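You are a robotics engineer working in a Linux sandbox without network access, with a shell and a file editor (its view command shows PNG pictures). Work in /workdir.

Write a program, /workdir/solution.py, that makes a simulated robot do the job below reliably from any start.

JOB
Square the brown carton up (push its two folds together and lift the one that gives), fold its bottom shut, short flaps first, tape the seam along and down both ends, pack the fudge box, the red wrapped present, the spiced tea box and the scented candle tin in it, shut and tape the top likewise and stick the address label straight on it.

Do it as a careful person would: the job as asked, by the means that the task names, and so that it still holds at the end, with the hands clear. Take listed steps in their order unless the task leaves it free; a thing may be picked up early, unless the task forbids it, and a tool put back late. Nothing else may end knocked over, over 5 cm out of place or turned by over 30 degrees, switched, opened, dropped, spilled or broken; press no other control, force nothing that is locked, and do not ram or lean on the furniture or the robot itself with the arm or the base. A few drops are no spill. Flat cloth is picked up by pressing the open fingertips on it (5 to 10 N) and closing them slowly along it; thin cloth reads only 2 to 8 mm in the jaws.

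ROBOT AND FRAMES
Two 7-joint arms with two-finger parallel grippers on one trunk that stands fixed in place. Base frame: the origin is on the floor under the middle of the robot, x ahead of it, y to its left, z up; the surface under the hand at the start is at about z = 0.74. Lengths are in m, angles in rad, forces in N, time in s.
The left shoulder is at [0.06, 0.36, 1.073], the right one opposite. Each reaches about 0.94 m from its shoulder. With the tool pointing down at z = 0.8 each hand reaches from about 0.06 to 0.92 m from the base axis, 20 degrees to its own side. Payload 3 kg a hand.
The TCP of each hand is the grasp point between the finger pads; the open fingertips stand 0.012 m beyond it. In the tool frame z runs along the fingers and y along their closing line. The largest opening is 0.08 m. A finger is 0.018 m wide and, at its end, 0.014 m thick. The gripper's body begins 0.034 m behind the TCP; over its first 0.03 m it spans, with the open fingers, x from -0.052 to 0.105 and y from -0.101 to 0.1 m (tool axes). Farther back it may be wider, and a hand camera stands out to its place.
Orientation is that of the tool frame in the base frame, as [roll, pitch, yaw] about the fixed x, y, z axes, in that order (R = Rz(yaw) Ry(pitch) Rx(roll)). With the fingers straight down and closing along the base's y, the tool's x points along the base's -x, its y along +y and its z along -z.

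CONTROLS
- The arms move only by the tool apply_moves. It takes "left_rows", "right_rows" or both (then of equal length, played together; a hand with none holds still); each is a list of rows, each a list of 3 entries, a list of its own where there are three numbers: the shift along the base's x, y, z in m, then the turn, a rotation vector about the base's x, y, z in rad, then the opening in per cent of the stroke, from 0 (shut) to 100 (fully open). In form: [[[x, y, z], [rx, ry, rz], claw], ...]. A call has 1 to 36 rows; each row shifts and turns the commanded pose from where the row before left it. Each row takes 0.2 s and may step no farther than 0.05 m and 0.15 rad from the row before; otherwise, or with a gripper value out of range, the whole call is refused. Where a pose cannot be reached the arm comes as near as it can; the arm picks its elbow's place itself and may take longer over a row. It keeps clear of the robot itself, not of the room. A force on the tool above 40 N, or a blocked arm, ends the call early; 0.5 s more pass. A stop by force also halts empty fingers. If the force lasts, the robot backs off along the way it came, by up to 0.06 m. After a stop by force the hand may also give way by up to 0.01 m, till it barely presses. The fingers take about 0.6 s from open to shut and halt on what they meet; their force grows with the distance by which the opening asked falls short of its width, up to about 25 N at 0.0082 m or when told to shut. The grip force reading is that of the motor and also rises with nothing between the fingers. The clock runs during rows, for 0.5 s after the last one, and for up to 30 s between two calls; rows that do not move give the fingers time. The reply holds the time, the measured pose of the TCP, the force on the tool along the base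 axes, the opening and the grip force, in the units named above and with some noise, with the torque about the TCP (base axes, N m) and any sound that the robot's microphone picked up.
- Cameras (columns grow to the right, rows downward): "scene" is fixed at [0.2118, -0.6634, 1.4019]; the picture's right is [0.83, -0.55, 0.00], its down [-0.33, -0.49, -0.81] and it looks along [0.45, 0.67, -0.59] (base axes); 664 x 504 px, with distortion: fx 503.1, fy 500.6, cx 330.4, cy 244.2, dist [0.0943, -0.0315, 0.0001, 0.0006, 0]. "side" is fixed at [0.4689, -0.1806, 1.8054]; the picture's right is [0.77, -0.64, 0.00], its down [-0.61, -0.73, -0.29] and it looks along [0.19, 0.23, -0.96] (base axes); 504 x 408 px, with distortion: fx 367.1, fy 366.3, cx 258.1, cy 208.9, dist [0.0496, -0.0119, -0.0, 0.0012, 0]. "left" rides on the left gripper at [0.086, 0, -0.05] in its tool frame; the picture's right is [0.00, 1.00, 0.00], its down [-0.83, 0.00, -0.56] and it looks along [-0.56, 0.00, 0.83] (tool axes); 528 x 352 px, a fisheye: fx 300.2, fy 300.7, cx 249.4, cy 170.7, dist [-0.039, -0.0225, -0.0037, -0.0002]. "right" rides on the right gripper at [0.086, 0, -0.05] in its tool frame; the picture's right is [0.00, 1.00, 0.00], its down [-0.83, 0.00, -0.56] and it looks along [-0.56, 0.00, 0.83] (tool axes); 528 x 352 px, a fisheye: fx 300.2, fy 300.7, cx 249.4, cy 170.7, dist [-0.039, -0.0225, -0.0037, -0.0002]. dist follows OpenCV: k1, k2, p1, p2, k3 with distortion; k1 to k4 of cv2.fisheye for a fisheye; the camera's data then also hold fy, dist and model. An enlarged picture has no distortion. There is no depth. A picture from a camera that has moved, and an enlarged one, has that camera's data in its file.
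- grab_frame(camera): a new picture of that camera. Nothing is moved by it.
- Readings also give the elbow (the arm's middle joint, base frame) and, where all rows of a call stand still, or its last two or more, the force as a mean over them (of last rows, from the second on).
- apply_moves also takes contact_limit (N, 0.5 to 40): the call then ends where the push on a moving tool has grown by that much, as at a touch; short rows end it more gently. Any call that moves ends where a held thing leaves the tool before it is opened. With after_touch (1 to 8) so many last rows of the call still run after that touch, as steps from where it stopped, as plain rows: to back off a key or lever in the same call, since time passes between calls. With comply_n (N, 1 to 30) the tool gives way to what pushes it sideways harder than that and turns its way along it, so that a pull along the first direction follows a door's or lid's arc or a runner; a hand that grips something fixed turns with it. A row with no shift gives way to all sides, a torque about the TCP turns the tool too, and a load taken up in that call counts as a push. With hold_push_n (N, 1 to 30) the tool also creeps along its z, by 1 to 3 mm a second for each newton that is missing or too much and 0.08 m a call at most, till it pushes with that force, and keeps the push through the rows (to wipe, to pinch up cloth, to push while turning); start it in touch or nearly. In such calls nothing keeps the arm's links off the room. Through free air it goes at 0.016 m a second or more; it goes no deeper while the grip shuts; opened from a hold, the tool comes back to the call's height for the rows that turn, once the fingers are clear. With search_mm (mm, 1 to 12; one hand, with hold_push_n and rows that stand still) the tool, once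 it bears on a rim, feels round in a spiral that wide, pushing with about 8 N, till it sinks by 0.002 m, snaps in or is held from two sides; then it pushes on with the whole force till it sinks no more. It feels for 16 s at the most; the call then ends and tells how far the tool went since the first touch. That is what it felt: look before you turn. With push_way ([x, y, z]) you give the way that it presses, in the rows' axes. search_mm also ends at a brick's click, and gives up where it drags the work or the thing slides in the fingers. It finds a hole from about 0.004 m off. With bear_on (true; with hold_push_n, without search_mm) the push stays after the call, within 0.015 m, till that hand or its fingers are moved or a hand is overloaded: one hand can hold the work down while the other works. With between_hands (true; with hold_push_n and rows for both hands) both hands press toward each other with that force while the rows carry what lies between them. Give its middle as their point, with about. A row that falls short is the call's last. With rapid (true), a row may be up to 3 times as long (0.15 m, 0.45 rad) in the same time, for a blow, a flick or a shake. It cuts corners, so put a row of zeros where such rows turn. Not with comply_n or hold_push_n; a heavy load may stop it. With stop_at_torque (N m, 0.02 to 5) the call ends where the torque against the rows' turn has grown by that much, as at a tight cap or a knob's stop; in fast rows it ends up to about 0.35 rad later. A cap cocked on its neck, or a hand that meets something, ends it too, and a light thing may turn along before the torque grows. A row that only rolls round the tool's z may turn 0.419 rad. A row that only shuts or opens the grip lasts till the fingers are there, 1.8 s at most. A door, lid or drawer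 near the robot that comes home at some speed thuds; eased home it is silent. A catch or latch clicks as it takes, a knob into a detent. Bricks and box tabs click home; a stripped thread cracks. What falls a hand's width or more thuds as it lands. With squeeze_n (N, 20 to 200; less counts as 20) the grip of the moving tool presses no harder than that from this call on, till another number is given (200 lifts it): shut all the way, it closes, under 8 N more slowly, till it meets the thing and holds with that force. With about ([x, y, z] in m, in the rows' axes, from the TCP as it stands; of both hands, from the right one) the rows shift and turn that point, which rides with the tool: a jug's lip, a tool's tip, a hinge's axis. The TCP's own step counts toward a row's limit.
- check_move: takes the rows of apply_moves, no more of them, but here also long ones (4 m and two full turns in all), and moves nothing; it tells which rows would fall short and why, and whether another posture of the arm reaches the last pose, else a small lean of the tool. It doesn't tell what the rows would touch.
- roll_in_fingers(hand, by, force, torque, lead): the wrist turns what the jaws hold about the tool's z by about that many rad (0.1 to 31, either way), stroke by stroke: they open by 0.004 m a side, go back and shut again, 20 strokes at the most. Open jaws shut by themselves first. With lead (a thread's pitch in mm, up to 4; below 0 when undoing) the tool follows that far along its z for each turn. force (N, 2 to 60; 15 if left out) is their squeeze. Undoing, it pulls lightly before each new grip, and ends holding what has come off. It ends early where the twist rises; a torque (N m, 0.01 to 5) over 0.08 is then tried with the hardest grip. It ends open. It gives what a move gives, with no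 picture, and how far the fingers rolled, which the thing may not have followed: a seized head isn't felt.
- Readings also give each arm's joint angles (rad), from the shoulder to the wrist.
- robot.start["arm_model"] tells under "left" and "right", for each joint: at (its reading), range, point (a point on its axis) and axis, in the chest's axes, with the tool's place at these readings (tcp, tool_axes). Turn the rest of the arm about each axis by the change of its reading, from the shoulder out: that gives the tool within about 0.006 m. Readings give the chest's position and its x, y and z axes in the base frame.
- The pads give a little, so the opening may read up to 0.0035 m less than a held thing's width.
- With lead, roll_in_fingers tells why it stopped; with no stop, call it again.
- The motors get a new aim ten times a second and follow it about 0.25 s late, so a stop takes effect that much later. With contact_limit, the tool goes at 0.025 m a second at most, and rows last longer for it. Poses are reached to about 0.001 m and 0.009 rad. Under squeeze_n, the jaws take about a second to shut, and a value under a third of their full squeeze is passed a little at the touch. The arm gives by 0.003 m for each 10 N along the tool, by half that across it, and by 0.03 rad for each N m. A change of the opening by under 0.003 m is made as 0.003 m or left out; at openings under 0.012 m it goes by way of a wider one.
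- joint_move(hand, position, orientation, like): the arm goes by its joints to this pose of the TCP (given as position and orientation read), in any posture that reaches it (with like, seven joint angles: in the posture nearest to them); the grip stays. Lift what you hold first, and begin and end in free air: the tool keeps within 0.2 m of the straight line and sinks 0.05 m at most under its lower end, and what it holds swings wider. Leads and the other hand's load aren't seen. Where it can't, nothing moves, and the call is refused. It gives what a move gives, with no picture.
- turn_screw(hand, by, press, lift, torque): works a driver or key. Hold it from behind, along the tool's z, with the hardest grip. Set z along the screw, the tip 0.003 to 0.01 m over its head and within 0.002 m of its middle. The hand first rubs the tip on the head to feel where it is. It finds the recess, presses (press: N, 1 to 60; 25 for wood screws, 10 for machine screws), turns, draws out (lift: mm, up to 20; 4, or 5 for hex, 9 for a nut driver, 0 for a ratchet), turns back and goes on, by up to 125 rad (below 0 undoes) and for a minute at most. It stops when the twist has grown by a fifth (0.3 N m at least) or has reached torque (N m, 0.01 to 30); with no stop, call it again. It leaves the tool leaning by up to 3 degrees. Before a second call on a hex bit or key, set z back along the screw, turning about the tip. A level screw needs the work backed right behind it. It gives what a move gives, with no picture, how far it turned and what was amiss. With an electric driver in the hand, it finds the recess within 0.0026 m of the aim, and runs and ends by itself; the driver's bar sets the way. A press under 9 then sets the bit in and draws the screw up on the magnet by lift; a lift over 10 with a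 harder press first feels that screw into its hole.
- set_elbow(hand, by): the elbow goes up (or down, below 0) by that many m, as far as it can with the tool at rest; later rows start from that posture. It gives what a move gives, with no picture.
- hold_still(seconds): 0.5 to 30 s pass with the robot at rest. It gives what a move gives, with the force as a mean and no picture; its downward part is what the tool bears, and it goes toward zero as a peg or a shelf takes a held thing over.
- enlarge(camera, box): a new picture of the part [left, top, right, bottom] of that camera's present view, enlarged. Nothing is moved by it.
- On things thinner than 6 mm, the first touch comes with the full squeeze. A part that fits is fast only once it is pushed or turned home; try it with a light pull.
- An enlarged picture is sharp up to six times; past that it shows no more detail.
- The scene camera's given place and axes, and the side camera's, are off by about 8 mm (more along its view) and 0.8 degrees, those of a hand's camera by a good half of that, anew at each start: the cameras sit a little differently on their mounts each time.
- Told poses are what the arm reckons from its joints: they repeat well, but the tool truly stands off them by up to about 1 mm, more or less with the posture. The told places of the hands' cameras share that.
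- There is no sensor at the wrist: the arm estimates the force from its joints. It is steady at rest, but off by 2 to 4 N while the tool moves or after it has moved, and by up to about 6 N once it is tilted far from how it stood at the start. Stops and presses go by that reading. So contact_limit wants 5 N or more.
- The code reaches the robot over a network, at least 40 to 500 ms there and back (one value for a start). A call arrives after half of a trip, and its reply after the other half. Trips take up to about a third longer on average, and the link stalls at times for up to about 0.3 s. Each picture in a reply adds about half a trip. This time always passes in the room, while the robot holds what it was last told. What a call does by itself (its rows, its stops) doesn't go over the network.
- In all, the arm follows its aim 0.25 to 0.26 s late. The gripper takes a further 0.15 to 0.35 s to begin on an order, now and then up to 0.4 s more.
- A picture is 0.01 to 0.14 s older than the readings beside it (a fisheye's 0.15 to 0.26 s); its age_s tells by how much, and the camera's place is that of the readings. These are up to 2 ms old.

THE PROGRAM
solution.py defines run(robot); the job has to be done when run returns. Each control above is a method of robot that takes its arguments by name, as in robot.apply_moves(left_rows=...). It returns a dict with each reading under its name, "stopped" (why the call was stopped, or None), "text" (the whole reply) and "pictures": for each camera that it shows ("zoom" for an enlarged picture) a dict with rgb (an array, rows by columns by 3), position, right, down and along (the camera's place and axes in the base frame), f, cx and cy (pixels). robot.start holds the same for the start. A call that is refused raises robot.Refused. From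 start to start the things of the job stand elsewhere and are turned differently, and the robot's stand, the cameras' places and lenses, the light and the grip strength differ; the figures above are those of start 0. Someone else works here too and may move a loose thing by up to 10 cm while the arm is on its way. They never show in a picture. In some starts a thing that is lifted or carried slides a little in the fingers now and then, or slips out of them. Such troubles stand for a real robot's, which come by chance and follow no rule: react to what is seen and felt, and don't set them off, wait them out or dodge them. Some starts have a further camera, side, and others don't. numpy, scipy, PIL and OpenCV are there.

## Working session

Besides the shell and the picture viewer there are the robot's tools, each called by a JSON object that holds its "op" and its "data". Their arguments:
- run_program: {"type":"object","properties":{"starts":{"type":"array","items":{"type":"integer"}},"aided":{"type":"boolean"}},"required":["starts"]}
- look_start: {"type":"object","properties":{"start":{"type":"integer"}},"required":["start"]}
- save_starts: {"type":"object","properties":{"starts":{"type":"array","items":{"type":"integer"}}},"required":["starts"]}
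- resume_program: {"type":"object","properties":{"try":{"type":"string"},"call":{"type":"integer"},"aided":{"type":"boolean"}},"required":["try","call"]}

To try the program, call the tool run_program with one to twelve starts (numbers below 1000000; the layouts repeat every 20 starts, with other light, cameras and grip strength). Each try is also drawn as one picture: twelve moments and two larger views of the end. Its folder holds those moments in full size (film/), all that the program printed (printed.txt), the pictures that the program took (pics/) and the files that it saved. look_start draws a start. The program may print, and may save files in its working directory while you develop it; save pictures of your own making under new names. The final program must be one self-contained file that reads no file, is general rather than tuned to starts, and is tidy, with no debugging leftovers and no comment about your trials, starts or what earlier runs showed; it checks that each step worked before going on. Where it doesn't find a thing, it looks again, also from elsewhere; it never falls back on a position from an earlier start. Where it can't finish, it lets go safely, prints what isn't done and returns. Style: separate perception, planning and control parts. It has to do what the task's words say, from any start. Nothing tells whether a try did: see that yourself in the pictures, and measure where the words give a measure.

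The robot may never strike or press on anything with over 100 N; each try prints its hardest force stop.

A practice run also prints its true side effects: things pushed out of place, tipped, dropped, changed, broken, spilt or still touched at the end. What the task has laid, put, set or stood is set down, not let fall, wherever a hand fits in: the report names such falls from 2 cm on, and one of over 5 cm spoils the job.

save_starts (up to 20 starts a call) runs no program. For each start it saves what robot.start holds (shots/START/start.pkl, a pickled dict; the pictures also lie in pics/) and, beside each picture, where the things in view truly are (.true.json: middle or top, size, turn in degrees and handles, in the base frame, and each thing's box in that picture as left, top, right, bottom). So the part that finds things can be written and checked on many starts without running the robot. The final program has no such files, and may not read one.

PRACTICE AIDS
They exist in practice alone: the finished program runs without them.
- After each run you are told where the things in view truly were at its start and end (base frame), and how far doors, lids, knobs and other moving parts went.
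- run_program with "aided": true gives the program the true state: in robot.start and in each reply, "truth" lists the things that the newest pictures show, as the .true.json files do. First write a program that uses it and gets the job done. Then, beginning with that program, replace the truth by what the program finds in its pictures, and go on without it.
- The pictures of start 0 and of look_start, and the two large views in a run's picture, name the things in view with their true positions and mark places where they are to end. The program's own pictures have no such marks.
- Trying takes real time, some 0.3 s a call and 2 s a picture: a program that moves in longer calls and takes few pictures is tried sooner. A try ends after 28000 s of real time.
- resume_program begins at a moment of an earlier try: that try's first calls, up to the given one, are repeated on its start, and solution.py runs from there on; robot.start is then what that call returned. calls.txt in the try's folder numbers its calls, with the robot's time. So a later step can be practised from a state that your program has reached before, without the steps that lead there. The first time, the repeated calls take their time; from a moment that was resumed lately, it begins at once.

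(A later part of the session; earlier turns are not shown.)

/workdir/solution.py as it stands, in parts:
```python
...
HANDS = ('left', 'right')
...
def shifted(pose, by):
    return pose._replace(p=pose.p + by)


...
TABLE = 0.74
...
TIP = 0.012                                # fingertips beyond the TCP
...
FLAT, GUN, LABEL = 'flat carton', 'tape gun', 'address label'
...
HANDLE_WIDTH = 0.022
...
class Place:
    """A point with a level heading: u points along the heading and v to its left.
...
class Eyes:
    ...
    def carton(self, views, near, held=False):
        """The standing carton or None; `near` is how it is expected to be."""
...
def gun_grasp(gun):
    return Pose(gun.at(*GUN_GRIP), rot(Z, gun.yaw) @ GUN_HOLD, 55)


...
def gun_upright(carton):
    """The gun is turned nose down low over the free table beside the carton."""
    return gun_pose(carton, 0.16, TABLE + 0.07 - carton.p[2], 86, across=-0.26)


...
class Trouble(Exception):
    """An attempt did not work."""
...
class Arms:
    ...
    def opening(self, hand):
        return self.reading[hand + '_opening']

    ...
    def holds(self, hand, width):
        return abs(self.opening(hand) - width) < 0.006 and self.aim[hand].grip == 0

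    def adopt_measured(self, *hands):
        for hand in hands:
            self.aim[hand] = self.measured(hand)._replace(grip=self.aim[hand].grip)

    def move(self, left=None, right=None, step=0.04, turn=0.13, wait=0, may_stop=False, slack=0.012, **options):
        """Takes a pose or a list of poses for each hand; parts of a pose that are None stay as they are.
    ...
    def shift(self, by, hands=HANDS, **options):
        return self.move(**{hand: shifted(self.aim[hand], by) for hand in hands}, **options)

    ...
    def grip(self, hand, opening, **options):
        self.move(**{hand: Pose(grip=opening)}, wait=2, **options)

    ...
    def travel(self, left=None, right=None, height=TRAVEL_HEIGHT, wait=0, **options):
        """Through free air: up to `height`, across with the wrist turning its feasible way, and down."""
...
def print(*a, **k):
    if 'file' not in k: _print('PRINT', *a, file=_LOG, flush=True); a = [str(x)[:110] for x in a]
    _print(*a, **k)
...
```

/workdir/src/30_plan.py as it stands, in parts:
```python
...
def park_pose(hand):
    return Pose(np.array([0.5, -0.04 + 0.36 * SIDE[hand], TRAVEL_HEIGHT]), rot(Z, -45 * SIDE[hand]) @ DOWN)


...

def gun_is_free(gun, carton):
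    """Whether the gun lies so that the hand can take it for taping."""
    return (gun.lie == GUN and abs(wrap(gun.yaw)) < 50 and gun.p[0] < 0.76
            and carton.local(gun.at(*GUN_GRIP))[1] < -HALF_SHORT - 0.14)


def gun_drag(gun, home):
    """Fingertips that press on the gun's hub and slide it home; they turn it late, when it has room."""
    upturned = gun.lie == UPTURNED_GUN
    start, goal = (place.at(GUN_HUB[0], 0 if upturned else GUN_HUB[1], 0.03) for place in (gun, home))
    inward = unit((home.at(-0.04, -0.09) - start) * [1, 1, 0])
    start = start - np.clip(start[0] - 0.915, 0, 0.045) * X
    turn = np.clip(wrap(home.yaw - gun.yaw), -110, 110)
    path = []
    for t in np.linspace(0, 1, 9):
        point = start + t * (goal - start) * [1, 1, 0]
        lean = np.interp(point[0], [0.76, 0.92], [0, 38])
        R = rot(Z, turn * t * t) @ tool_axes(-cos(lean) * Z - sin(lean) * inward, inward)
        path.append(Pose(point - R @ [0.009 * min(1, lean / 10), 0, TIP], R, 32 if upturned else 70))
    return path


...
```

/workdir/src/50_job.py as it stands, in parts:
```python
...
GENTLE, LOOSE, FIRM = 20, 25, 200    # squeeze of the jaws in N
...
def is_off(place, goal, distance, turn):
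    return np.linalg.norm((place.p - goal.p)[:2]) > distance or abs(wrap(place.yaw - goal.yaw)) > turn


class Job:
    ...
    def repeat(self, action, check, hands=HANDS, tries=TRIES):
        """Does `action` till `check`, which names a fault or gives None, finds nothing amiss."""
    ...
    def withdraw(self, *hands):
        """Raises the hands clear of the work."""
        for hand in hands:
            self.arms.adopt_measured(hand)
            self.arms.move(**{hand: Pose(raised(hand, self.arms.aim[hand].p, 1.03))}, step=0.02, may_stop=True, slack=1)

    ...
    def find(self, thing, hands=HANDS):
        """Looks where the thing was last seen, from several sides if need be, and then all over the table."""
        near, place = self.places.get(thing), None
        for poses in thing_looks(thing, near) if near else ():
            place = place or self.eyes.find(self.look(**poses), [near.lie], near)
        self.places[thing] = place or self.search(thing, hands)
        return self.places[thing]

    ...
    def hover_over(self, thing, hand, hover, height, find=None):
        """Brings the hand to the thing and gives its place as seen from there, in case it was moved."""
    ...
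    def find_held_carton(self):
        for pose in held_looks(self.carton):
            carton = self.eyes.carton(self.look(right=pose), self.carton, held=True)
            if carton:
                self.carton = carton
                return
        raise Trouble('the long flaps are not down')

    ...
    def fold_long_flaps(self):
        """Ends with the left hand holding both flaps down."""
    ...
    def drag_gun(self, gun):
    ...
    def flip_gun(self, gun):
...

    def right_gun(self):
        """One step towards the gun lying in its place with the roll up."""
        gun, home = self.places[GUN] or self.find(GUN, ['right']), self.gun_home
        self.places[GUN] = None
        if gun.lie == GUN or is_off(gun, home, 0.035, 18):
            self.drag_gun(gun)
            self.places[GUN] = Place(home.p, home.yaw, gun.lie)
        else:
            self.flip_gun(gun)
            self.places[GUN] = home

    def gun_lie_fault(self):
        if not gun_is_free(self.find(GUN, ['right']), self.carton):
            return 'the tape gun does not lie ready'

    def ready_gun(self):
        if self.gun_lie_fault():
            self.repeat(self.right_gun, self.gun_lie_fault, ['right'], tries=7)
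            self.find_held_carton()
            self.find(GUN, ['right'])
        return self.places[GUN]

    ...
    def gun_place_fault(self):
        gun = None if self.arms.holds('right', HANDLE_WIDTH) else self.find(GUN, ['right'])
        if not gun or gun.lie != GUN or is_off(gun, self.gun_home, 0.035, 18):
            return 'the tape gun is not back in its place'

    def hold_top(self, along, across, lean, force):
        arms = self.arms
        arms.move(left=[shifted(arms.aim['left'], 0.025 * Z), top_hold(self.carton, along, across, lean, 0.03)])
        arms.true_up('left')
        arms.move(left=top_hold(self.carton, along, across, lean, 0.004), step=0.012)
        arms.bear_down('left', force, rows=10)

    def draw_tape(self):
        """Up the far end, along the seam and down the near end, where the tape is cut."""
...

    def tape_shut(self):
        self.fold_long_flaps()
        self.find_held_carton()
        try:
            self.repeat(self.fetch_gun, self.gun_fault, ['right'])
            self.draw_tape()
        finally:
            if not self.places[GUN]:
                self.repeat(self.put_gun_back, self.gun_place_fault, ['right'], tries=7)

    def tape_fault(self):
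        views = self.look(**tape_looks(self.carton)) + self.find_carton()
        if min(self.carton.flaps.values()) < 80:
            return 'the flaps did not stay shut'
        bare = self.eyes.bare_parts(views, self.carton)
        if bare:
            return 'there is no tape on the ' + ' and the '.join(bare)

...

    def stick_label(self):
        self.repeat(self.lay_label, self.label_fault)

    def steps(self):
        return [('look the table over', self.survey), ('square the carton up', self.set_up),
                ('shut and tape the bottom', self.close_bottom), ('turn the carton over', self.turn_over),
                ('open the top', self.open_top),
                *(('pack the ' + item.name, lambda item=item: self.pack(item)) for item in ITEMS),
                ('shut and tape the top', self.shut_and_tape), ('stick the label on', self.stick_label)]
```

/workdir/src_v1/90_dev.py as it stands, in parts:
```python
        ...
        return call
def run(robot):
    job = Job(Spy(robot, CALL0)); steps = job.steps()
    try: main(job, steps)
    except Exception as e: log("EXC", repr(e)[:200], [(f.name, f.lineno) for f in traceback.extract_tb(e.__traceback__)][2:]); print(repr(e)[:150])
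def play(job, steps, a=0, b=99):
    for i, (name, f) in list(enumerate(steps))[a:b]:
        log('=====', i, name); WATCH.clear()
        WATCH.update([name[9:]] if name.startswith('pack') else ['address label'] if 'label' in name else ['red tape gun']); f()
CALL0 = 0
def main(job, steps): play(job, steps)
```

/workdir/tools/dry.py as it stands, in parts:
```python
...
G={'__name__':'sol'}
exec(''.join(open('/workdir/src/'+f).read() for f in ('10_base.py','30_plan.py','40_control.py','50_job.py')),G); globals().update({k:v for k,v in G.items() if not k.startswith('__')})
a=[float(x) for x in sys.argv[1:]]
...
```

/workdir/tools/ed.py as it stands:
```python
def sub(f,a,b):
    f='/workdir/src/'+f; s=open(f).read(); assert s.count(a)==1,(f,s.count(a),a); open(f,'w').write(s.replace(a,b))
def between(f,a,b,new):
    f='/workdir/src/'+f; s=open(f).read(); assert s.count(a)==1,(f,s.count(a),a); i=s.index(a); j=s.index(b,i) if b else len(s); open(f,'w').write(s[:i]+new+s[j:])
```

```bash
cd /workdir; cat tools/ed.py; cat tools/v.sh; cp -r src src_v3; cat > /tmp/e.py <<'EOF'
exec(open('/workdir/tools/ed.py').read())
between('30_plan.py', 'def gun_is_free', 'def gun_drag', '')
sub('50_job.py', '''    def gun_lie_fault(self):
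        if not gun_is_free(self.find(GUN, ['right']), self.carton):
            return 'the tape gun does not lie ready'

    def ready_gun(self):
        if self.gun_lie_fault():
            self.repeat(self.right_gun, self.gun_lie_fault, ['right'], tries=7)
''', '''    def ready_gun(self):
        if self.gun_place_fault():
            self.repeat(self.right_gun, self.gun_place_fault, ['right'], tries=7)
''')
sub('50_job.py', "return 'the tape gun is not back in its place'", "return 'the tape gun does not lie in its place'")
sub('50_job.py', '''    def stick_label(self):
        self.repeat(self.lay_label, self.label_fault)
''', '''    def stick_label(self):
        self.repeat(self.lay_label, self.label_fault)

    # --------------------------------------------------------------- the whole job

    def let_go(self):
        """Lowers what a hand still holds onto what is under it and takes the hands clear of the work."""
        arms = self.arms
        for hand in HANDS:
            if arms.aim[hand].grip == 0 and arms.opening(hand) > 0.004:
                arms.adopt_measured(hand)
                arms.shift((TABLE + TIP - arms.aim[hand].p[2]) * Z, [hand], step=0.005, contact_limit=9, may_stop=True, slack=1)
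                arms.grip(hand, 100, may_stop=True)
        self.withdraw(*HANDS)
        arms.travel(**{hand: park_pose(hand)._replace(grip=100) for hand in HANDS}, may_stop=True, slack=1)
''')
open('/workdir/src/60_run.py', 'w').write('''

def run(robot):
    job = Job(robot)
    steps = job.steps()
    try:
        while steps:
            steps[0][1]()
            steps.pop(0)
        print('The carton is packed, taped and labelled.')
    except (Trouble, Failure, robot.Refused) as problem:
        print('Stopped: %s.' % problem)
        print('Not done: %s.' % ', '.join(name for name, _ in steps))
    finally:
        job.let_go()
''')
EOF
python3 /tmp/e.py; grep -n "def gun_drag" -B6 src/30_plan.py
cat > tools/f.sh <<'EOF'
#!/bin/bash
# final build
cd /workdir; cat src/[1-6]*.py > solution.py; python3 -m py_compile solution.py
EOF
chmod +x tools/f.sh; tools/f.sh; wc solution.py
```

```text
def sub(f,a,b):
    f='/workdir/src/'+f; s=open(f).read(); assert s.count(a)==1,(f,s.count(a),a); open(f,'w').write(s.replace(a,b))
def between(f,a,b,new):
    f='/workdir/src/'+f; s=open(f).read(); assert s.count(a)==1,(f,s.count(a),a); i=s.index(a); j=s.index(b,i) if b else len(s); open(f,'w').write(s[:i]+new+s[j:])
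#!/bin/bash
# v.sh rundir from to: compact log incl. SEE/PRINT lines
cd /workdir; sed -e 's/| C\[[^]]*\] y\([-0-9.]*\) t90/| y\1/' -e 's/ [bflr][Wbt]=-\?[0-9]*//g' -e 's/, /,/g; s/\[0\./[./g; s/,0\./,./g; s/,-0\./,-./g; s/\.0 / /g' runs/$1/log.txt | awk -v a=${2:-0} -v b=${3:-9999} '{if($1+0>0)n=$1+0} n>=a && n<=b' | grep -v " look:" | cut -c1-${W:-170}
177-
178-
179-def gun_grasp(gun):
180-    return Pose(gun.at(*GUN_GRIP), rot(Z, gun.yaw) @ GUN_HOLD, 55)
181-
182-
183:def gun_drag(gun, home):
 1583  8842 75416 solution.py
```

```bash
cd /workdir; cat > /tmp/e.py <<'EOF'
exec(open('/workdir/tools/ed.py').read())
sub('50_job.py', '''            if not self.places[GUN]:
                self.repeat(self.put_gun_back, self.gun_place_fault, ['right'], tries=7)
''', '''            self.free_right_hand()
''')
sub('50_job.py', '''    def hold_top(self''', '''    def tidy_gun(self):
        if self.gun_place_fault():
            self.repeat(self.put_gun_back, self.gun_place_fault, ['right'], tries=7)

    def hold_top(self''')
sub('50_job.py', '''        if self.gun_place_fault():
            self.repeat(self.right_gun, self.gun_place_fault, ['right'], tries=7)
            self.find_held_carton()
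''', '''        if self.gun_place_fault():
            self.repeat(self.right_gun, self.gun_place_fault, ['right'], tries=7)
            self.find_held_carton()
''')
EOF
sed -n '/def drag_gun/,/def hold_top/p' src/50_job.py | head -5; echo; cat runs/070_start41/printed.txt | head; ls runs | tail -5
```

```text
    def drag_gun(self, gun):
        arms, path = self.arms, gun_drag(gun, self.gun_home)
        arms.travel(right=shifted(path[0], 0.03 * Z), height=self.carton.p[2] + 0.1)
        arms.move(right=path[0], step=0.008)
        arms.bear_down('right', 14)

070_start45
071_start38
072_start40
073_start40
074_start40
```

```bash
cd /workdir; cat > /tmp/e.py <<'EOF'
exec(open('/workdir/tools/ed.py').read())
between('50_job.py', '    def right_gun(self):', '    def hold_top(self', '''    def holds_gun(self):
        return self.arms.holds('right', HANDLE_WIDTH)

    def lay_gun_down(self):
        arms, grasp = self.arms, gun_grasp(self.gun_home)._replace(grip=None)
        arms.travel(right=shifted(grasp, 0.025 * Z), height=self.carton.p[2] + 0.22)
        arms.move(right=shifted(grasp, 0.001 * Z), step=0.005)
        arms.grip('right', 60)
        self.places[GUN] = self.gun_home

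    def bring_gun_home(self):
        """One step towards the gun lying in its place with the roll up."""
        if self.holds_gun():
            return self.lay_gun_down()
        gun, home = self.places[GUN] or self.find(GUN, ['right']), self.gun_home
        self.places[GUN] = None
        if gun.lie == GUN or is_off(gun, home, 0.035, 18):
            self.drag_gun(gun)
            self.places[GUN] = Place(home.p, home.yaw, gun.lie)
        else:
            self.flip_gun(gun)
            self.places[GUN] = home

    def gun_place_fault(self):
        gun = None if self.holds_gun() else self.find(GUN, ['right'])
        if not gun or gun.lie != GUN or is_off(gun, self.gun_home, 0.035, 18):
            return 'the tape gun does not lie in its place'

    def return_gun(self):
        self.repeat(self.bring_gun_home, self.gun_place_fault, ['right'], tries=7)

    def tidy_gun(self):
        if self.gun_place_fault():
            self.return_gun()

    def ready_gun(self):
        if self.gun_place_fault():
            self.return_gun()
            self.find_held_carton()
            self.find(GUN, ['right'])
        return self.places[GUN]

    def fetch_gun(self):
        arms = self.arms
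        if not self.holds_gun():
            gun = self.hover_over(GUN, 'right', lambda place: shifted(gun_grasp(place), 0.08 * Z), 0.9, self.ready_gun)
            arms.move(right=[shifted(gun_grasp(gun), 0.04 * Z), gun_grasp(gun)], step=0.01)
            arms.grip('right', 0, squeeze_n=FIRM)
            if not self.holds_gun():
                arms.grip('right', 60)
                raise Trouble('the tape gun was missed')
            arms.shift(0.11 * Z, ['right'], step=0.02)
        arms.travel(right=gun_upright(self.carton), height=0)

    def gun_fault(self):
        if not self.holds_gun():
            return 'the tape gun is not in the hand'

''')
between('50_job.py', '    def tape_shut(self):', '    def tape_fault', '''    def tape_shut(self):
        self.fold_long_flaps()
        self.find_held_carton()
        self.repeat(self.fetch_gun, self.gun_fault, ['right'])
        try:
            self.draw_tape()
        finally:
            try:
                self.return_gun()
            except Failure:    # a gun that lies astray can wait till the end
                if self.holds_gun():
                    raise

''')
sub('50_job.py', '''('stick the label on', self.stick_label)]''', '''('stick the label on', self.stick_label),
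                ('put the tape gun back', self.tidy_gun)]''')
EOF
python3 /tmp/e.py; tools/f.sh; python3 -m pyflakes solution.py 2>&1 | head
```

```text
python3.13: No module named pyflakes
```

{"op": "run_program", "data": {"starts": [46,47,48,49,50,51,52,53,54,55,56,57]}}

```text
start 46: the program ran to its end; ended at 730 s after 325 calls; force stops 0; side effects: none; picture: runs/075_start46/film.png
truly, at the start (base frame, m): brown carton middle [0.644, -0.047, 0.742], turned -76.0 degrees; fudge box middle [0.637, 0.201, 0.761], turned -9.0 degrees; brown carton inside top [0.601, -0.058, 0.818], turned -76.0 degrees; red wrapped present middle [0.55, 0.305, 0.763], turned -7.0 degrees; spiced tea box middle [0.65, 0.292, 0.765], turned -4.0 degrees; scented candle tin middle [0.54, 0.212, 0.764], turned -97.0 degrees; address label middle [0.765, 0.223, 0.815], turned -107.0 degrees; brown carton back wall middle [0.679, -0.193, 0.751], turned to 178.0 degrees (shut 90.0, open 0.0); plywood mat middle [0.595, 0.252, 0.743], turned -97.0 degrees; brown carton right wall middle [0.687, -0.228, 0.744], turned to 2.0 degrees (shut 90.0, open 0.0); brown carton back bottom flap middle [0.593, -0.214, 0.751], turned to 0.0 degrees (shut 90.0, open 0.0); brown carton back top flap middle [0.765, -0.172, 0.751], turned to 0.0 degrees (shut 90.0, open 0.0); brown carton right bottom flap middle [0.605, -0.247, 0.744], turned to -0.0 degrees (shut 90.0, open 0.0); brown carton right top flap middle [0.77, -0.207, 0.744], turned to -0.0 degrees (shut 90.0, open 0.0); brown carton left wall middle [0.636, -0.013, 0.748], turned to 2.0 degrees (shut 90.0, open 0.0); brown carton front bottom flap middle [0.558, -0.068, 0.742], turned to 0.0 degrees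 (shut 90.0, open 0.0)
truly, at the end (base frame, m): brown carton middle [0.619, 0.011, 0.792], turned -17.0 degrees; fudge box middle [0.664, -0.087, 0.762], turned -107.0 degrees; brown carton inside top [0.597, -0.062, 0.748], turned -17.0 degrees; red wrapped present middle [0.535, -0.049, 0.764], turned -103.0 degrees; spiced tea box middle [0.594, -0.084, 0.762], turned -107.0 degrees; scented candle tin middle [0.611, -0.023, 0.762], turned 157.0 degrees; address label middle [0.765, 0.223, 0.815], turned -107.0 degrees; plywood mat middle [0.595, 0.252, 0.743], turned -97.0 degrees; red tape gun middle [0.649, -0.414, 0.769], turned 7.0 degrees; brown carton back top flap middle [0.591, -0.101, 0.843], turned to 90.3 degrees (shut 90.0, open 0.0); brown carton back wall middle [0.58, -0.138, 0.792], turned to 92.4 degrees (shut 90.0, open 0.0); sponge middle [0.28, 0.588, 0.876]; brown carton right top flap middle [0.67, -0.086, 0.839], turned to 90.0 degrees (shut 90.0, open 0.0); brown carton front top flap middle [0.608, -0.025, 0.843], turned to 90.3 degrees (shut 90.0, open 0.0); brown carton left top flap middle [0.53, -0.041, 0.839], turned to 90.0 degrees (shut 90.0, open 0.0); label feeder middle [0.79, 0.215, 0.777], turned -107.0 degrees
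truly, parts that move: brown carton back wall turns from 90 (shut) to 0 (open) degrees: 178 at the start, 45.3 to 178 on the way, 92.4 at the end; brown carton right wall turns from 90 (shut) to 0 (open) degrees: 2 at the start, 2 to 134.7 on the way, 87.6 at the end; brown carton back bottom flap turns from 90 (shut) to 0 (open) degrees: 0 at the start, -62.6 to 90.3 on the way, 90 at the end; brown carton back top flap turns from 90 (shut) to 0 (open) degrees: 0 at the start, -62.5 to 90.3 on the way, 90.3 at the end; brown carton right bottom flap turns from 90 (shut) to 0 (open) degrees: -0 at the start, -0 to 122.6 on the way, 89.7 at the end; brown carton right top flap turns from 90 (shut) to 0 (open) degrees: -0 at the start, -62.9 to 122.4 on the way, 90 at the end; brown carton left wall turns from 90 (shut) to 0 (open) degrees: 2 at the start, 2 to 134.7 on the way, 87.6 at the end; brown carton front bottom flap turns from 90 (shut) to 0 (open) degrees: 0 at the start, -78.4 to 90.3 on the way, 90 at the end
Trouble: the long flaps are not down
Fault: the flaps did not stay shut
Trouble: a pose was out of reach
Fault: there is no tape on the near end
Trouble: the long flaps are not down
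Fault: there is no tape on the near end
Stopped: there is no tape on the near end.
Not done: shut and tape the top, stick the label on, put the tape gun back.

start 47: the program ran to its end; ended at 790 s after 304 calls; force stops 0; side effects: none; picture: runs/075_start47/film.png
truly, at the start (base frame, m): brown carton middle [0.673, -0.056, 0.742], turned -60.0 degrees; fudge box middle [0.624, 0.205, 0.761], turned 0.0 degrees; brown carton inside top [0.634, -0.079, 0.818], turned -60.0 degrees; red wrapped present middle [0.523, 0.296, 0.763], turned 2.0 degrees; spiced tea box middle [0.623, 0.297, 0.765], turned 5.0 degrees; scented candle tin middle [0.526, 0.202, 0.764], turned -88.0 degrees; address label middle [0.752, 0.214, 0.815], turned -68.0 degrees; brown carton left bottom flap middle [0.581, -0.069, 0.748], turned to 0.0 degrees (shut 90.0, open 0.0); brown carton front bottom flap middle [0.596, -0.101, 0.742], turned to 0.0 degrees (shut 90.0, open 0.0); plywood mat middle [0.575, 0.249, 0.743], turned -88.0 degrees; brown carton back bottom flap middle [0.671, -0.231, 0.751], turned to 0.0 degrees (shut 90.0, open 0.0); brown carton left wall middle [0.655, -0.026, 0.748], turned to 2.0 degrees (shut 90.0, open 0.0); brown carton right bottom flap middle [0.692, -0.259, 0.744], turned to -0.0 degrees (shut 90.0, open 0.0); brown carton back wall middle [0.748, -0.186, 0.751], turned to 178.0 degrees (shut 90.0, open 0.0); brown carton right wall middle [0.766, -0.217, 0.744], turned to 2.0 degrees (shut 90.0, open 0.0); brown carton left top flap middle [0.728, 0.017, 0.748], turned to 0.0 degrees (shut 90.0, open 0.0)
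truly, at the end (base frame, m): brown carton middle [0.595, -0.01, 0.792], turned -10.0 degrees; fudge box middle [0.646, -0.103, 0.762], turned -100.0 degrees; brown carton inside top [0.581, -0.086, 0.748], turned -10.0 degrees; red wrapped present middle [0.518, -0.079, 0.764], turned -101.0 degrees; spiced tea box middle [0.58, -0.108, 0.762], turned -101.0 degrees; scented candle tin middle [0.592, -0.045, 0.762], turned 174.0 degrees; address label middle [0.59, -0.051, 0.845], turned -100.0 degrees; plywood mat middle [0.575, 0.249, 0.743], turned -88.0 degrees; red tape gun middle [0.652, -0.418, 0.769], turned 10.0 degrees; brown carton back top flap middle [0.58, -0.125, 0.843], turned to 90.2 degrees (shut 90.0, open 0.0); brown carton back wall middle [0.573, -0.162, 0.792], turned to 92.4 degrees (shut 90.0, open 0.0); sponge middle [0.28, 0.588, 0.876]; brown carton left top flap middle [0.512, -0.072, 0.839], turned to 90.0 degrees (shut 90.0, open 0.0); brown carton right top flap middle [0.657, -0.101, 0.839], turned to 90.0 degrees (shut 90.0, open 0.0); label feeder middle [0.776, 0.223, 0.777], turned -69.0 degrees; brown carton front top flap middle [0.588, -0.048, 0.843], turned to 90.3 degrees (shut 90.0, open 0.0)
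truly, parts that move: brown carton left bottom flap turns from 90 (shut) to 0 (open) degrees: 0 at the start, 0 to 121.9 on the way, 89.7 at the end; brown carton front bottom flap turns from 90 (shut) to 0 (open) degrees: 0 at the start, -79.6 to 90.3 on the way, 90 at the end; brown carton back bottom flap turns from 90 (shut) to 0 (open) degrees: 0 at the start, -62 to 90.3 on the way, 90 at the end; brown carton left wall turns from 90 (shut) to 0 (open) degrees: 2 at the start, 2 to 135 on the way, 87.6 at the end; brown carton right bottom flap turns from 90 (shut) to 0 (open) degrees: -0 at the start, -0 to 123.9 on the way, 89.7 at the end; brown carton back wall turns from 90 (shut) to 0 (open) degrees: 178 at the start, 45 to 178 on the way, 92.4 at the end; brown carton right wall turns from 90 (shut) to 0 (open) degrees: 2 at the start, 2 to 135 on the way, 87.6 at the end; brown carton left top flap turns from 90 (shut) to 0 (open) degrees: 0 at the start, -63 to 122.3 on the way, 90 at the end
The carton is packed, taped and labelled.

start 48: the program ran to its end; ended at 792 s after 307 calls; force stops 0; side effects: none; picture: runs/075_start48/film.png
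truly, at the start (base frame, m): brown carton middle [0.659, -0.052, 0.742], turned -84.0 degrees; fudge box middle [0.627, 0.199, 0.761], turned -2.0 degrees; brown carton inside top [0.614, -0.056, 0.818], turned -84.0 degrees; red wrapped present middle [0.529, 0.293, 0.763], turned 0.0 degrees; spiced tea box middle [0.629, 0.291, 0.765], turned 3.0 degrees; scented candle tin middle [0.529, 0.199, 0.764], turned -90.0 degrees; address label middle [0.772, 0.227, 0.815], turned -72.0 degrees; plywood mat middle [0.579, 0.245, 0.743], turned -90.0 degrees; brown carton back bottom flap middle [0.587, -0.21, 0.751], turned to 0.0 degrees (shut 90.0, open 0.0); brown carton front bottom flap middle [0.571, -0.061, 0.742], turned to 0.0 degrees (shut 90.0, open 0.0); brown carton right bottom flap middle [0.595, -0.245, 0.744], turned to -0.0 degrees (shut 90.0, open 0.0); brown carton left bottom flap middle [0.571, -0.026, 0.748], turned to 0.0 degrees (shut 90.0, open 0.0); brown carton back wall middle [0.675, -0.2, 0.751], turned to 178.0 degrees (shut 90.0, open 0.0); brown carton right wall middle [0.679, -0.236, 0.744], turned to 2.0 degrees (shut 90.0, open 0.0); brown carton left wall middle [0.655, -0.017, 0.748], turned to 2.0 degrees (shut 90.0, open 0.0); label feeder middle [0.796, 0.235, 0.777], turned -72.0 degrees
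truly, at the end (base frame, m): brown carton middle [0.599, -0.01, 0.792], turned -11.0 degrees; fudge box middle [0.65, -0.105, 0.762], turned -100.0 degrees; brown carton inside top [0.584, -0.085, 0.748], turned -11.0 degrees; red wrapped present middle [0.522, -0.075, 0.764], turned -100.0 degrees; spiced tea box middle [0.582, -0.106, 0.762], turned -101.0 degrees; scented candle tin middle [0.597, -0.043, 0.762], turned 168.0 degrees; address label middle [0.593, -0.051, 0.845], turned -101.0 degrees; plywood mat middle [0.579, 0.245, 0.743], turned -90.0 degrees; red tape gun middle [0.655, -0.4, 0.769], turned 6.0 degrees; brown carton back top flap middle [0.582, -0.124, 0.843], turned to 90.2 degrees (shut 90.0, open 0.0); brown carton back wall middle [0.574, -0.162, 0.792], turned to 92.2 degrees (shut 90.0, open 0.0); sponge middle [0.28, 0.588, 0.876]; brown carton left top flap middle [0.515, -0.07, 0.839], turned to 90.0 degrees (shut 90.0, open 0.0); brown carton right top flap middle [0.659, -0.102, 0.839], turned to 90.0 degrees (shut 90.0, open 0.0); brown carton front top flap middle [0.592, -0.047, 0.843], turned to 90.3 degrees (shut 90.0, open 0.0); label feeder middle [0.796, 0.235, 0.777], turned -72.0 degrees
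truly, parts that move: brown carton back bottom flap turns from 90 (shut) to 0 (open) degrees: 0 at the start, -62.3 to 90.3 on the way, 90 at the end; brown carton front bottom flap turns from 90 (shut) to 0 (open) degrees: 0 at the start, -79.6 to 90.3 on the way, 90 at the end; brown carton right bottom flap turns from 90 (shut) to 0 (open) degrees: -0 at the start, -0 to 121.9 on the way, 89.7 at the end; brown carton left bottom flap turns from 90 (shut) to 0 (open) degrees: 0 at the start, 0 to 123.4 on the way, 89.7 at the end; brown carton back wall turns from 90 (shut) to 0 (open) degrees: 178 at the start, 45 to 178 on the way, 92.2 at the end; brown carton right wall turns from 90 (shut) to 0 (open) degrees: 2 at the start, 2 to 135 on the way, 87.8 at the end; brown carton left wall turns from 90 (shut) to 0 (open) degrees: 2 at the start, 2 to 135 on the way, 87.8 at the end; brown carton left top flap turns from 90 (shut) to 0 (open) degrees: 0 at the start, -63 to 124.6 on the way, 90 at the end
The carton is packed, taped and labelled.

start 49: the program ran to its end; ended at 705 s after 306 calls; force stops 0; side effects: none; picture: runs/075_start49/film.png
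truly, at the start (base frame, m): brown carton middle [0.624, -0.055, 0.742], turned -90.0 degrees; fudge box middle [0.627, 0.199, 0.761], turned -2.0 degrees; brown carton inside top [0.579, -0.055, 0.818], turned -90.0 degrees; red wrapped present middle [0.529, 0.293, 0.763], turned 0.0 degrees; spiced tea box middle [0.629, 0.291, 0.765], turned 3.0 degrees; scented candle tin middle [0.529, 0.199, 0.764], turned -90.0 degrees; address label middle [0.753, 0.21, 0.815], turned -90.0 degrees; brown carton back bottom flap middle [0.535, -0.205, 0.751], turned to 0.0 degrees (shut 90.0, open 0.0); brown carton right bottom flap middle [0.539, -0.24, 0.744], turned to -0.0 degrees (shut 90.0, open 0.0); brown carton back wall middle [0.624, -0.205, 0.751], turned to 178.0 degrees (shut 90.0, open 0.0); brown carton right wall middle [0.624, -0.24, 0.744], turned to 2.0 degrees (shut 90.0, open 0.0); brown carton front bottom flap middle [0.535, -0.055, 0.742], turned to 0.0 degrees (shut 90.0, open 0.0); brown carton left bottom flap middle [0.539, -0.02, 0.748], turned to 0.0 degrees (shut 90.0, open 0.0); brown carton back top flap middle [0.713, -0.205, 0.751], turned to 0.0 degrees (shut 90.0, open 0.0); brown carton left wall middle [0.624, -0.02, 0.748], turned to 2.0 degrees (shut 90.0, open 0.0); brown carton right top flap middle [0.709, -0.24, 0.744], turned to -0.0 degrees (shut 90.0, open 0.0)
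truly, at the end (base frame, m): brown carton middle [0.595, -0.01, 0.792], turned -11.0 degrees; fudge box middle [0.647, -0.103, 0.762], turned -105.0 degrees; brown carton inside top [0.581, -0.085, 0.748], turned -11.0 degrees; red wrapped present middle [0.517, -0.074, 0.764], turned -100.0 degrees; spiced tea box middle [0.58, -0.106, 0.762], turned -101.0 degrees; scented candle tin middle [0.592, -0.043, 0.762], turned 169.0 degrees; address label middle [0.588, -0.051, 0.845], turned -101.0 degrees; plywood mat middle [0.579, 0.245, 0.743], turned -90.0 degrees; red tape gun middle [0.653, -0.419, 0.769], turned 9.0 degrees; brown carton back top flap middle [0.579, -0.124, 0.843], turned to 90.2 degrees (shut 90.0, open 0.0); brown carton back wall middle [0.572, -0.162, 0.792], turned to 92.3 degrees (shut 90.0, open 0.0); sponge middle [0.28, 0.588, 0.876]; brown carton left top flap middle [0.511, -0.07, 0.839], turned to 90.0 degrees (shut 90.0, open 0.0); brown carton right top flap middle [0.656, -0.101, 0.839], turned to 90.0 degrees (shut 90.0, open 0.0); label feeder middle [0.779, 0.21, 0.777], turned -90.0 degrees; brown carton front top flap middle [0.588, -0.047, 0.843], turned to 90.3 degrees (shut 90.0, open 0.0)
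truly, parts that move: brown carton back bottom flap turns from 90 (shut) to 0 (open) degrees: 0 at the start, -62.8 to 90.3 on the way, 90 at the end; brown carton right bottom flap turns from 90 (shut) to 0 (open) degrees: -0 at the start, -0 to 121.7 on the way, 89.7 at the end; brown carton back wall turns from 90 (shut) to 0 (open) degrees: 178 at the start, 45 to 178 on the way, 92.3 at the end; brown carton right wall turns from 90 (shut) to 0 (open) degrees: 2 at the start, 2 to 135 on the way, 87.7 at the end; brown carton front bottom flap turns from 90 (shut) to 0 (open) degrees: 0 at the start, -79.3 to 90.3 on the way, 90 at the end; brown carton left bottom flap turns from 90 (shut) to 0 (open) degrees: 0 at the start, 0 to 124.8 on the way, 89.7 at the end; brown carton back top flap turns from 90 (shut) to 0 (open) degrees: 0 at the start, -61.5 to 90.3 on the way, 90.2 at the end; brown carton left wall turns from 90 (shut) to 0 (open) degrees: 2 at the start, 2 to 135 on the way, 87.7 at the end
The carton is packed, taped and labelled.

start 50: the program ran to its end; ended at 793 s after 307 calls; force stops 0; side effects: none; picture: runs/075_start50/film.png
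truly, at the start (base frame, m): brown carton middle [0.649, -0.072, 0.742], turned -71.0 degrees; fudge box middle [0.621, 0.202, 0.761], turned -4.0 degrees; brown carton inside top [0.607, -0.087, 0.818], turned -71.0 degrees; red wrapped present middle [0.526, 0.299, 0.763], turned -2.0 degrees; spiced tea box middle [0.625, 0.294, 0.765], turned 1.0 degrees; scented candle tin middle [0.523, 0.205, 0.764], turned -92.0 degrees; address label middle [0.767, 0.231, 0.815], turned -88.0 degrees; brown carton left bottom flap middle [0.557, -0.067, 0.748], turned to 0.0 degrees (shut 90.0, open 0.0); brown carton front bottom flap middle [0.565, -0.101, 0.742], turned to 0.0 degrees (shut 90.0, open 0.0); brown carton left wall middle [0.638, -0.039, 0.748], turned to 2.0 degrees (shut 90.0, open 0.0); brown carton back bottom flap middle [0.614, -0.243, 0.751], turned to 0.0 degrees (shut 90.0, open 0.0); brown carton back wall middle [0.698, -0.214, 0.751], turned to 178.0 degrees (shut 90.0, open 0.0); brown carton right bottom flap middle [0.629, -0.275, 0.744], turned to -0.0 degrees (shut 90.0, open 0.0); brown carton left top flap middle [0.718, -0.011, 0.748], turned to 0.0 degrees (shut 90.0, open 0.0); brown carton front top flap middle [0.733, -0.043, 0.742], turned to 0.0 degrees (shut 90.0, open 0.0); plywood mat middle [0.574, 0.25, 0.743], turned -92.0 degrees
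truly, at the end (base frame, m): brown carton middle [0.593, -0.011, 0.792], turned -11.0 degrees; fudge box middle [0.645, -0.105, 0.762], turned -103.0 degrees; brown carton inside top [0.579, -0.086, 0.748], turned -11.0 degrees; spiced tea box middle [0.576, -0.109, 0.762], turned -101.0 degrees; scented candle tin middle [0.59, -0.046, 0.762], turned 167.0 degrees; address label middle [0.587, -0.053, 0.845], turned -100.0 degrees; plywood mat middle [0.574, 0.25, 0.743], turned -92.0 degrees; red tape gun middle [0.651, -0.412, 0.769], turned 5.0 degrees; brown carton back top flap middle [0.578, -0.125, 0.843], turned to 90.2 degrees (shut 90.0, open 0.0); brown carton back wall middle [0.571, -0.163, 0.792], turned to 92.5 degrees (shut 90.0, open 0.0); sponge middle [0.28, 0.588, 0.876]; brown carton left top flap middle [0.51, -0.072, 0.839], turned to 90.0 degrees (shut 90.0, open 0.0); brown carton right top flap middle [0.654, -0.102, 0.839], turned to 90.0 degrees (shut 90.0, open 0.0); label feeder middle [0.792, 0.232, 0.777], turned -88.0 degrees; brown carton front top flap middle [0.586, -0.048, 0.843], turned to 90.3 degrees (shut 90.0, open 0.0); brown carton left wall middle [0.472, -0.067, 0.792], turned to 87.5 degrees (shut 90.0, open 0.0)
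truly, parts that move: brown carton left bottom flap turns from 90 (shut) to 0 (open) degrees: 0 at the start, 0 to 123.3 on the way, 89.7 at the end; brown carton front bottom flap turns from 90 (shut) to 0 (open) degrees: 0 at the start, -79 to 90.3 on the way, 90 at the end; brown carton left wall turns from 90 (shut) to 0 (open) degrees: 2 at the start, 2 to 134.9 on the way, 87.5 at the end; brown carton back bottom flap turns from 90 (shut) to 0 (open) degrees: 0 at the start, -62.2 to 90.3 on the way, 90 at the end; brown carton back wall turns from 90 (shut) to 0 (open) degrees: 178 at the start, 45.1 to 178 on the way, 92.5 at the end; brown carton right bottom flap turns from 90 (shut) to 0 (open) degrees: -0 at the start, -0 to 124.1 on the way, 89.7 at the end; brown carton left top flap turns from 90 (shut) to 0 (open) degrees: 0 at the start, -63.1 to 124.4 on the way, 90 at the end; brown carton front top flap turns from 90 (shut) to 0 (open) degrees: 0 at the start, -78.9 to 90.3 on the way, 90.3 at the end
The carton is packed, taped and labelled.

start 51: the program ran to its end; ended at 725 s after 310 calls; force stops 0; side effects: none; picture: runs/075_start51/film.png
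truly, at the start (base frame, m): brown carton middle [0.631, -0.078, 0.742], turned -97.0 degrees; fudge box middle [0.629, 0.206, 0.761], turned -6.0 degrees; brown carton inside top [0.587, -0.072, 0.818], turned -97.0 degrees; red wrapped present middle [0.537, 0.306, 0.763], turned -4.0 degrees; spiced tea box middle [0.637, 0.297, 0.765], turned -1.0 degrees; scented candle tin middle [0.531, 0.212, 0.764], turned -94.0 degrees; address label middle [0.758, 0.224, 0.815], turned -108.0 degrees; brown carton back wall middle [0.613, -0.226, 0.751], turned to 178.0 degrees (shut 90.0, open 0.0); brown carton back top flap middle [0.701, -0.237, 0.751], turned to 0.0 degrees (shut 90.0, open 0.0); brown carton front top flap middle [0.72, -0.088, 0.742], turned to 0.0 degrees (shut 90.0, open 0.0); brown carton left wall middle [0.636, -0.043, 0.748], turned to 2.0 degrees (shut 90.0, open 0.0); brown carton left top flap middle [0.72, -0.053, 0.748], turned to 0.0 degrees (shut 90.0, open 0.0); brown carton right wall middle [0.609, -0.261, 0.744], turned to 2.0 degrees (shut 90.0, open 0.0); brown carton back bottom flap middle [0.525, -0.215, 0.751], turned to 0.0 degrees (shut 90.0, open 0.0); brown carton front bottom flap middle [0.543, -0.067, 0.742], turned to 0.0 degrees (shut 90.0, open 0.0); brown carton left bottom flap middle [0.551, -0.032, 0.748], turned to 0.0 degrees (shut 90.0, open 0.0)
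truly, at the end (base frame, m): brown carton middle [0.593, -0.012, 0.792], turned -10.0 degrees; fudge box middle [0.647, -0.104, 0.762], turned -103.0 degrees; brown carton inside top [0.579, -0.088, 0.748], turned -10.0 degrees; red wrapped present middle [0.517, -0.079, 0.764], turned -99.0 degrees; spiced tea box middle [0.578, -0.11, 0.762], turned -99.0 degrees; scented candle tin middle [0.589, -0.045, 0.762], turned 167.0 degrees; address label middle [0.592, -0.053, 0.845], turned -100.0 degrees; plywood mat middle [0.584, 0.255, 0.743], turned -94.0 degrees; red tape gun middle [0.654, -0.418, 0.769], turned 8.0 degrees; brown carton back top flap middle [0.579, -0.127, 0.843], turned to 90.3 degrees (shut 90.0, open 0.0); brown carton back wall middle [0.572, -0.164, 0.792], turned to 92.4 degrees (shut 90.0, open 0.0); sponge middle [0.28, 0.588, 0.876]; brown carton left top flap middle [0.51, -0.074, 0.839], turned to 90.0 degrees (shut 90.0, open 0.0); brown carton right top flap middle [0.655, -0.102, 0.839], turned to 90.0 degrees (shut 90.0, open 0.0); label feeder middle [0.783, 0.216, 0.777], turned -108.0 degrees; brown carton front top flap middle [0.586, -0.05, 0.843], turned to 90.3 degrees (shut 90.0, open 0.0)
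truly, parts that move: brown carton back wall turns from 90 (shut) to 0 (open) degrees: 178 at the start, 45.4 to 178 on the way, 92.4 at the end; brown carton back top flap turns from 90 (shut) to 0 (open) degrees: 0 at the start, -62.9 to 90.3 on the way, 90.3 at the end; brown carton front top flap turns from 90 (shut) to 0 (open) degrees: 0 at the start, -78.9 to 90.3 on the way, 90.3 at the end; brown carton left wall turns from 90 (shut) to 0 (open) degrees: 2 at the start, 2 to 134.6 on the way, 87.6 at the end; brown carton left top flap turns from 90 (shut) to 0 (open) degrees: 0 at the start, -63.3 to 124.3 on the way, 90 at the end; brown carton right wall turns from 90 (shut) to 0 (open) degrees: 2 at the start, 2 to 134.6 on the way, 87.6 at the end; brown carton back bottom flap turns from 90 (shut) to 0 (open) degrees: 0 at the start, -62.1 to 90.3 on the way, 90 at the end; brown carton front bottom flap turns from 90 (shut) to 0 (open) degrees: 0 at the start, -78.8 to 90.3 on the way, 90 at the end
The carton is packed, taped and labelled.

start 52: the program ran to its end; ended at 778 s after 308 calls; force stops 0; side effects: none; picture: runs/075_start52/film.png
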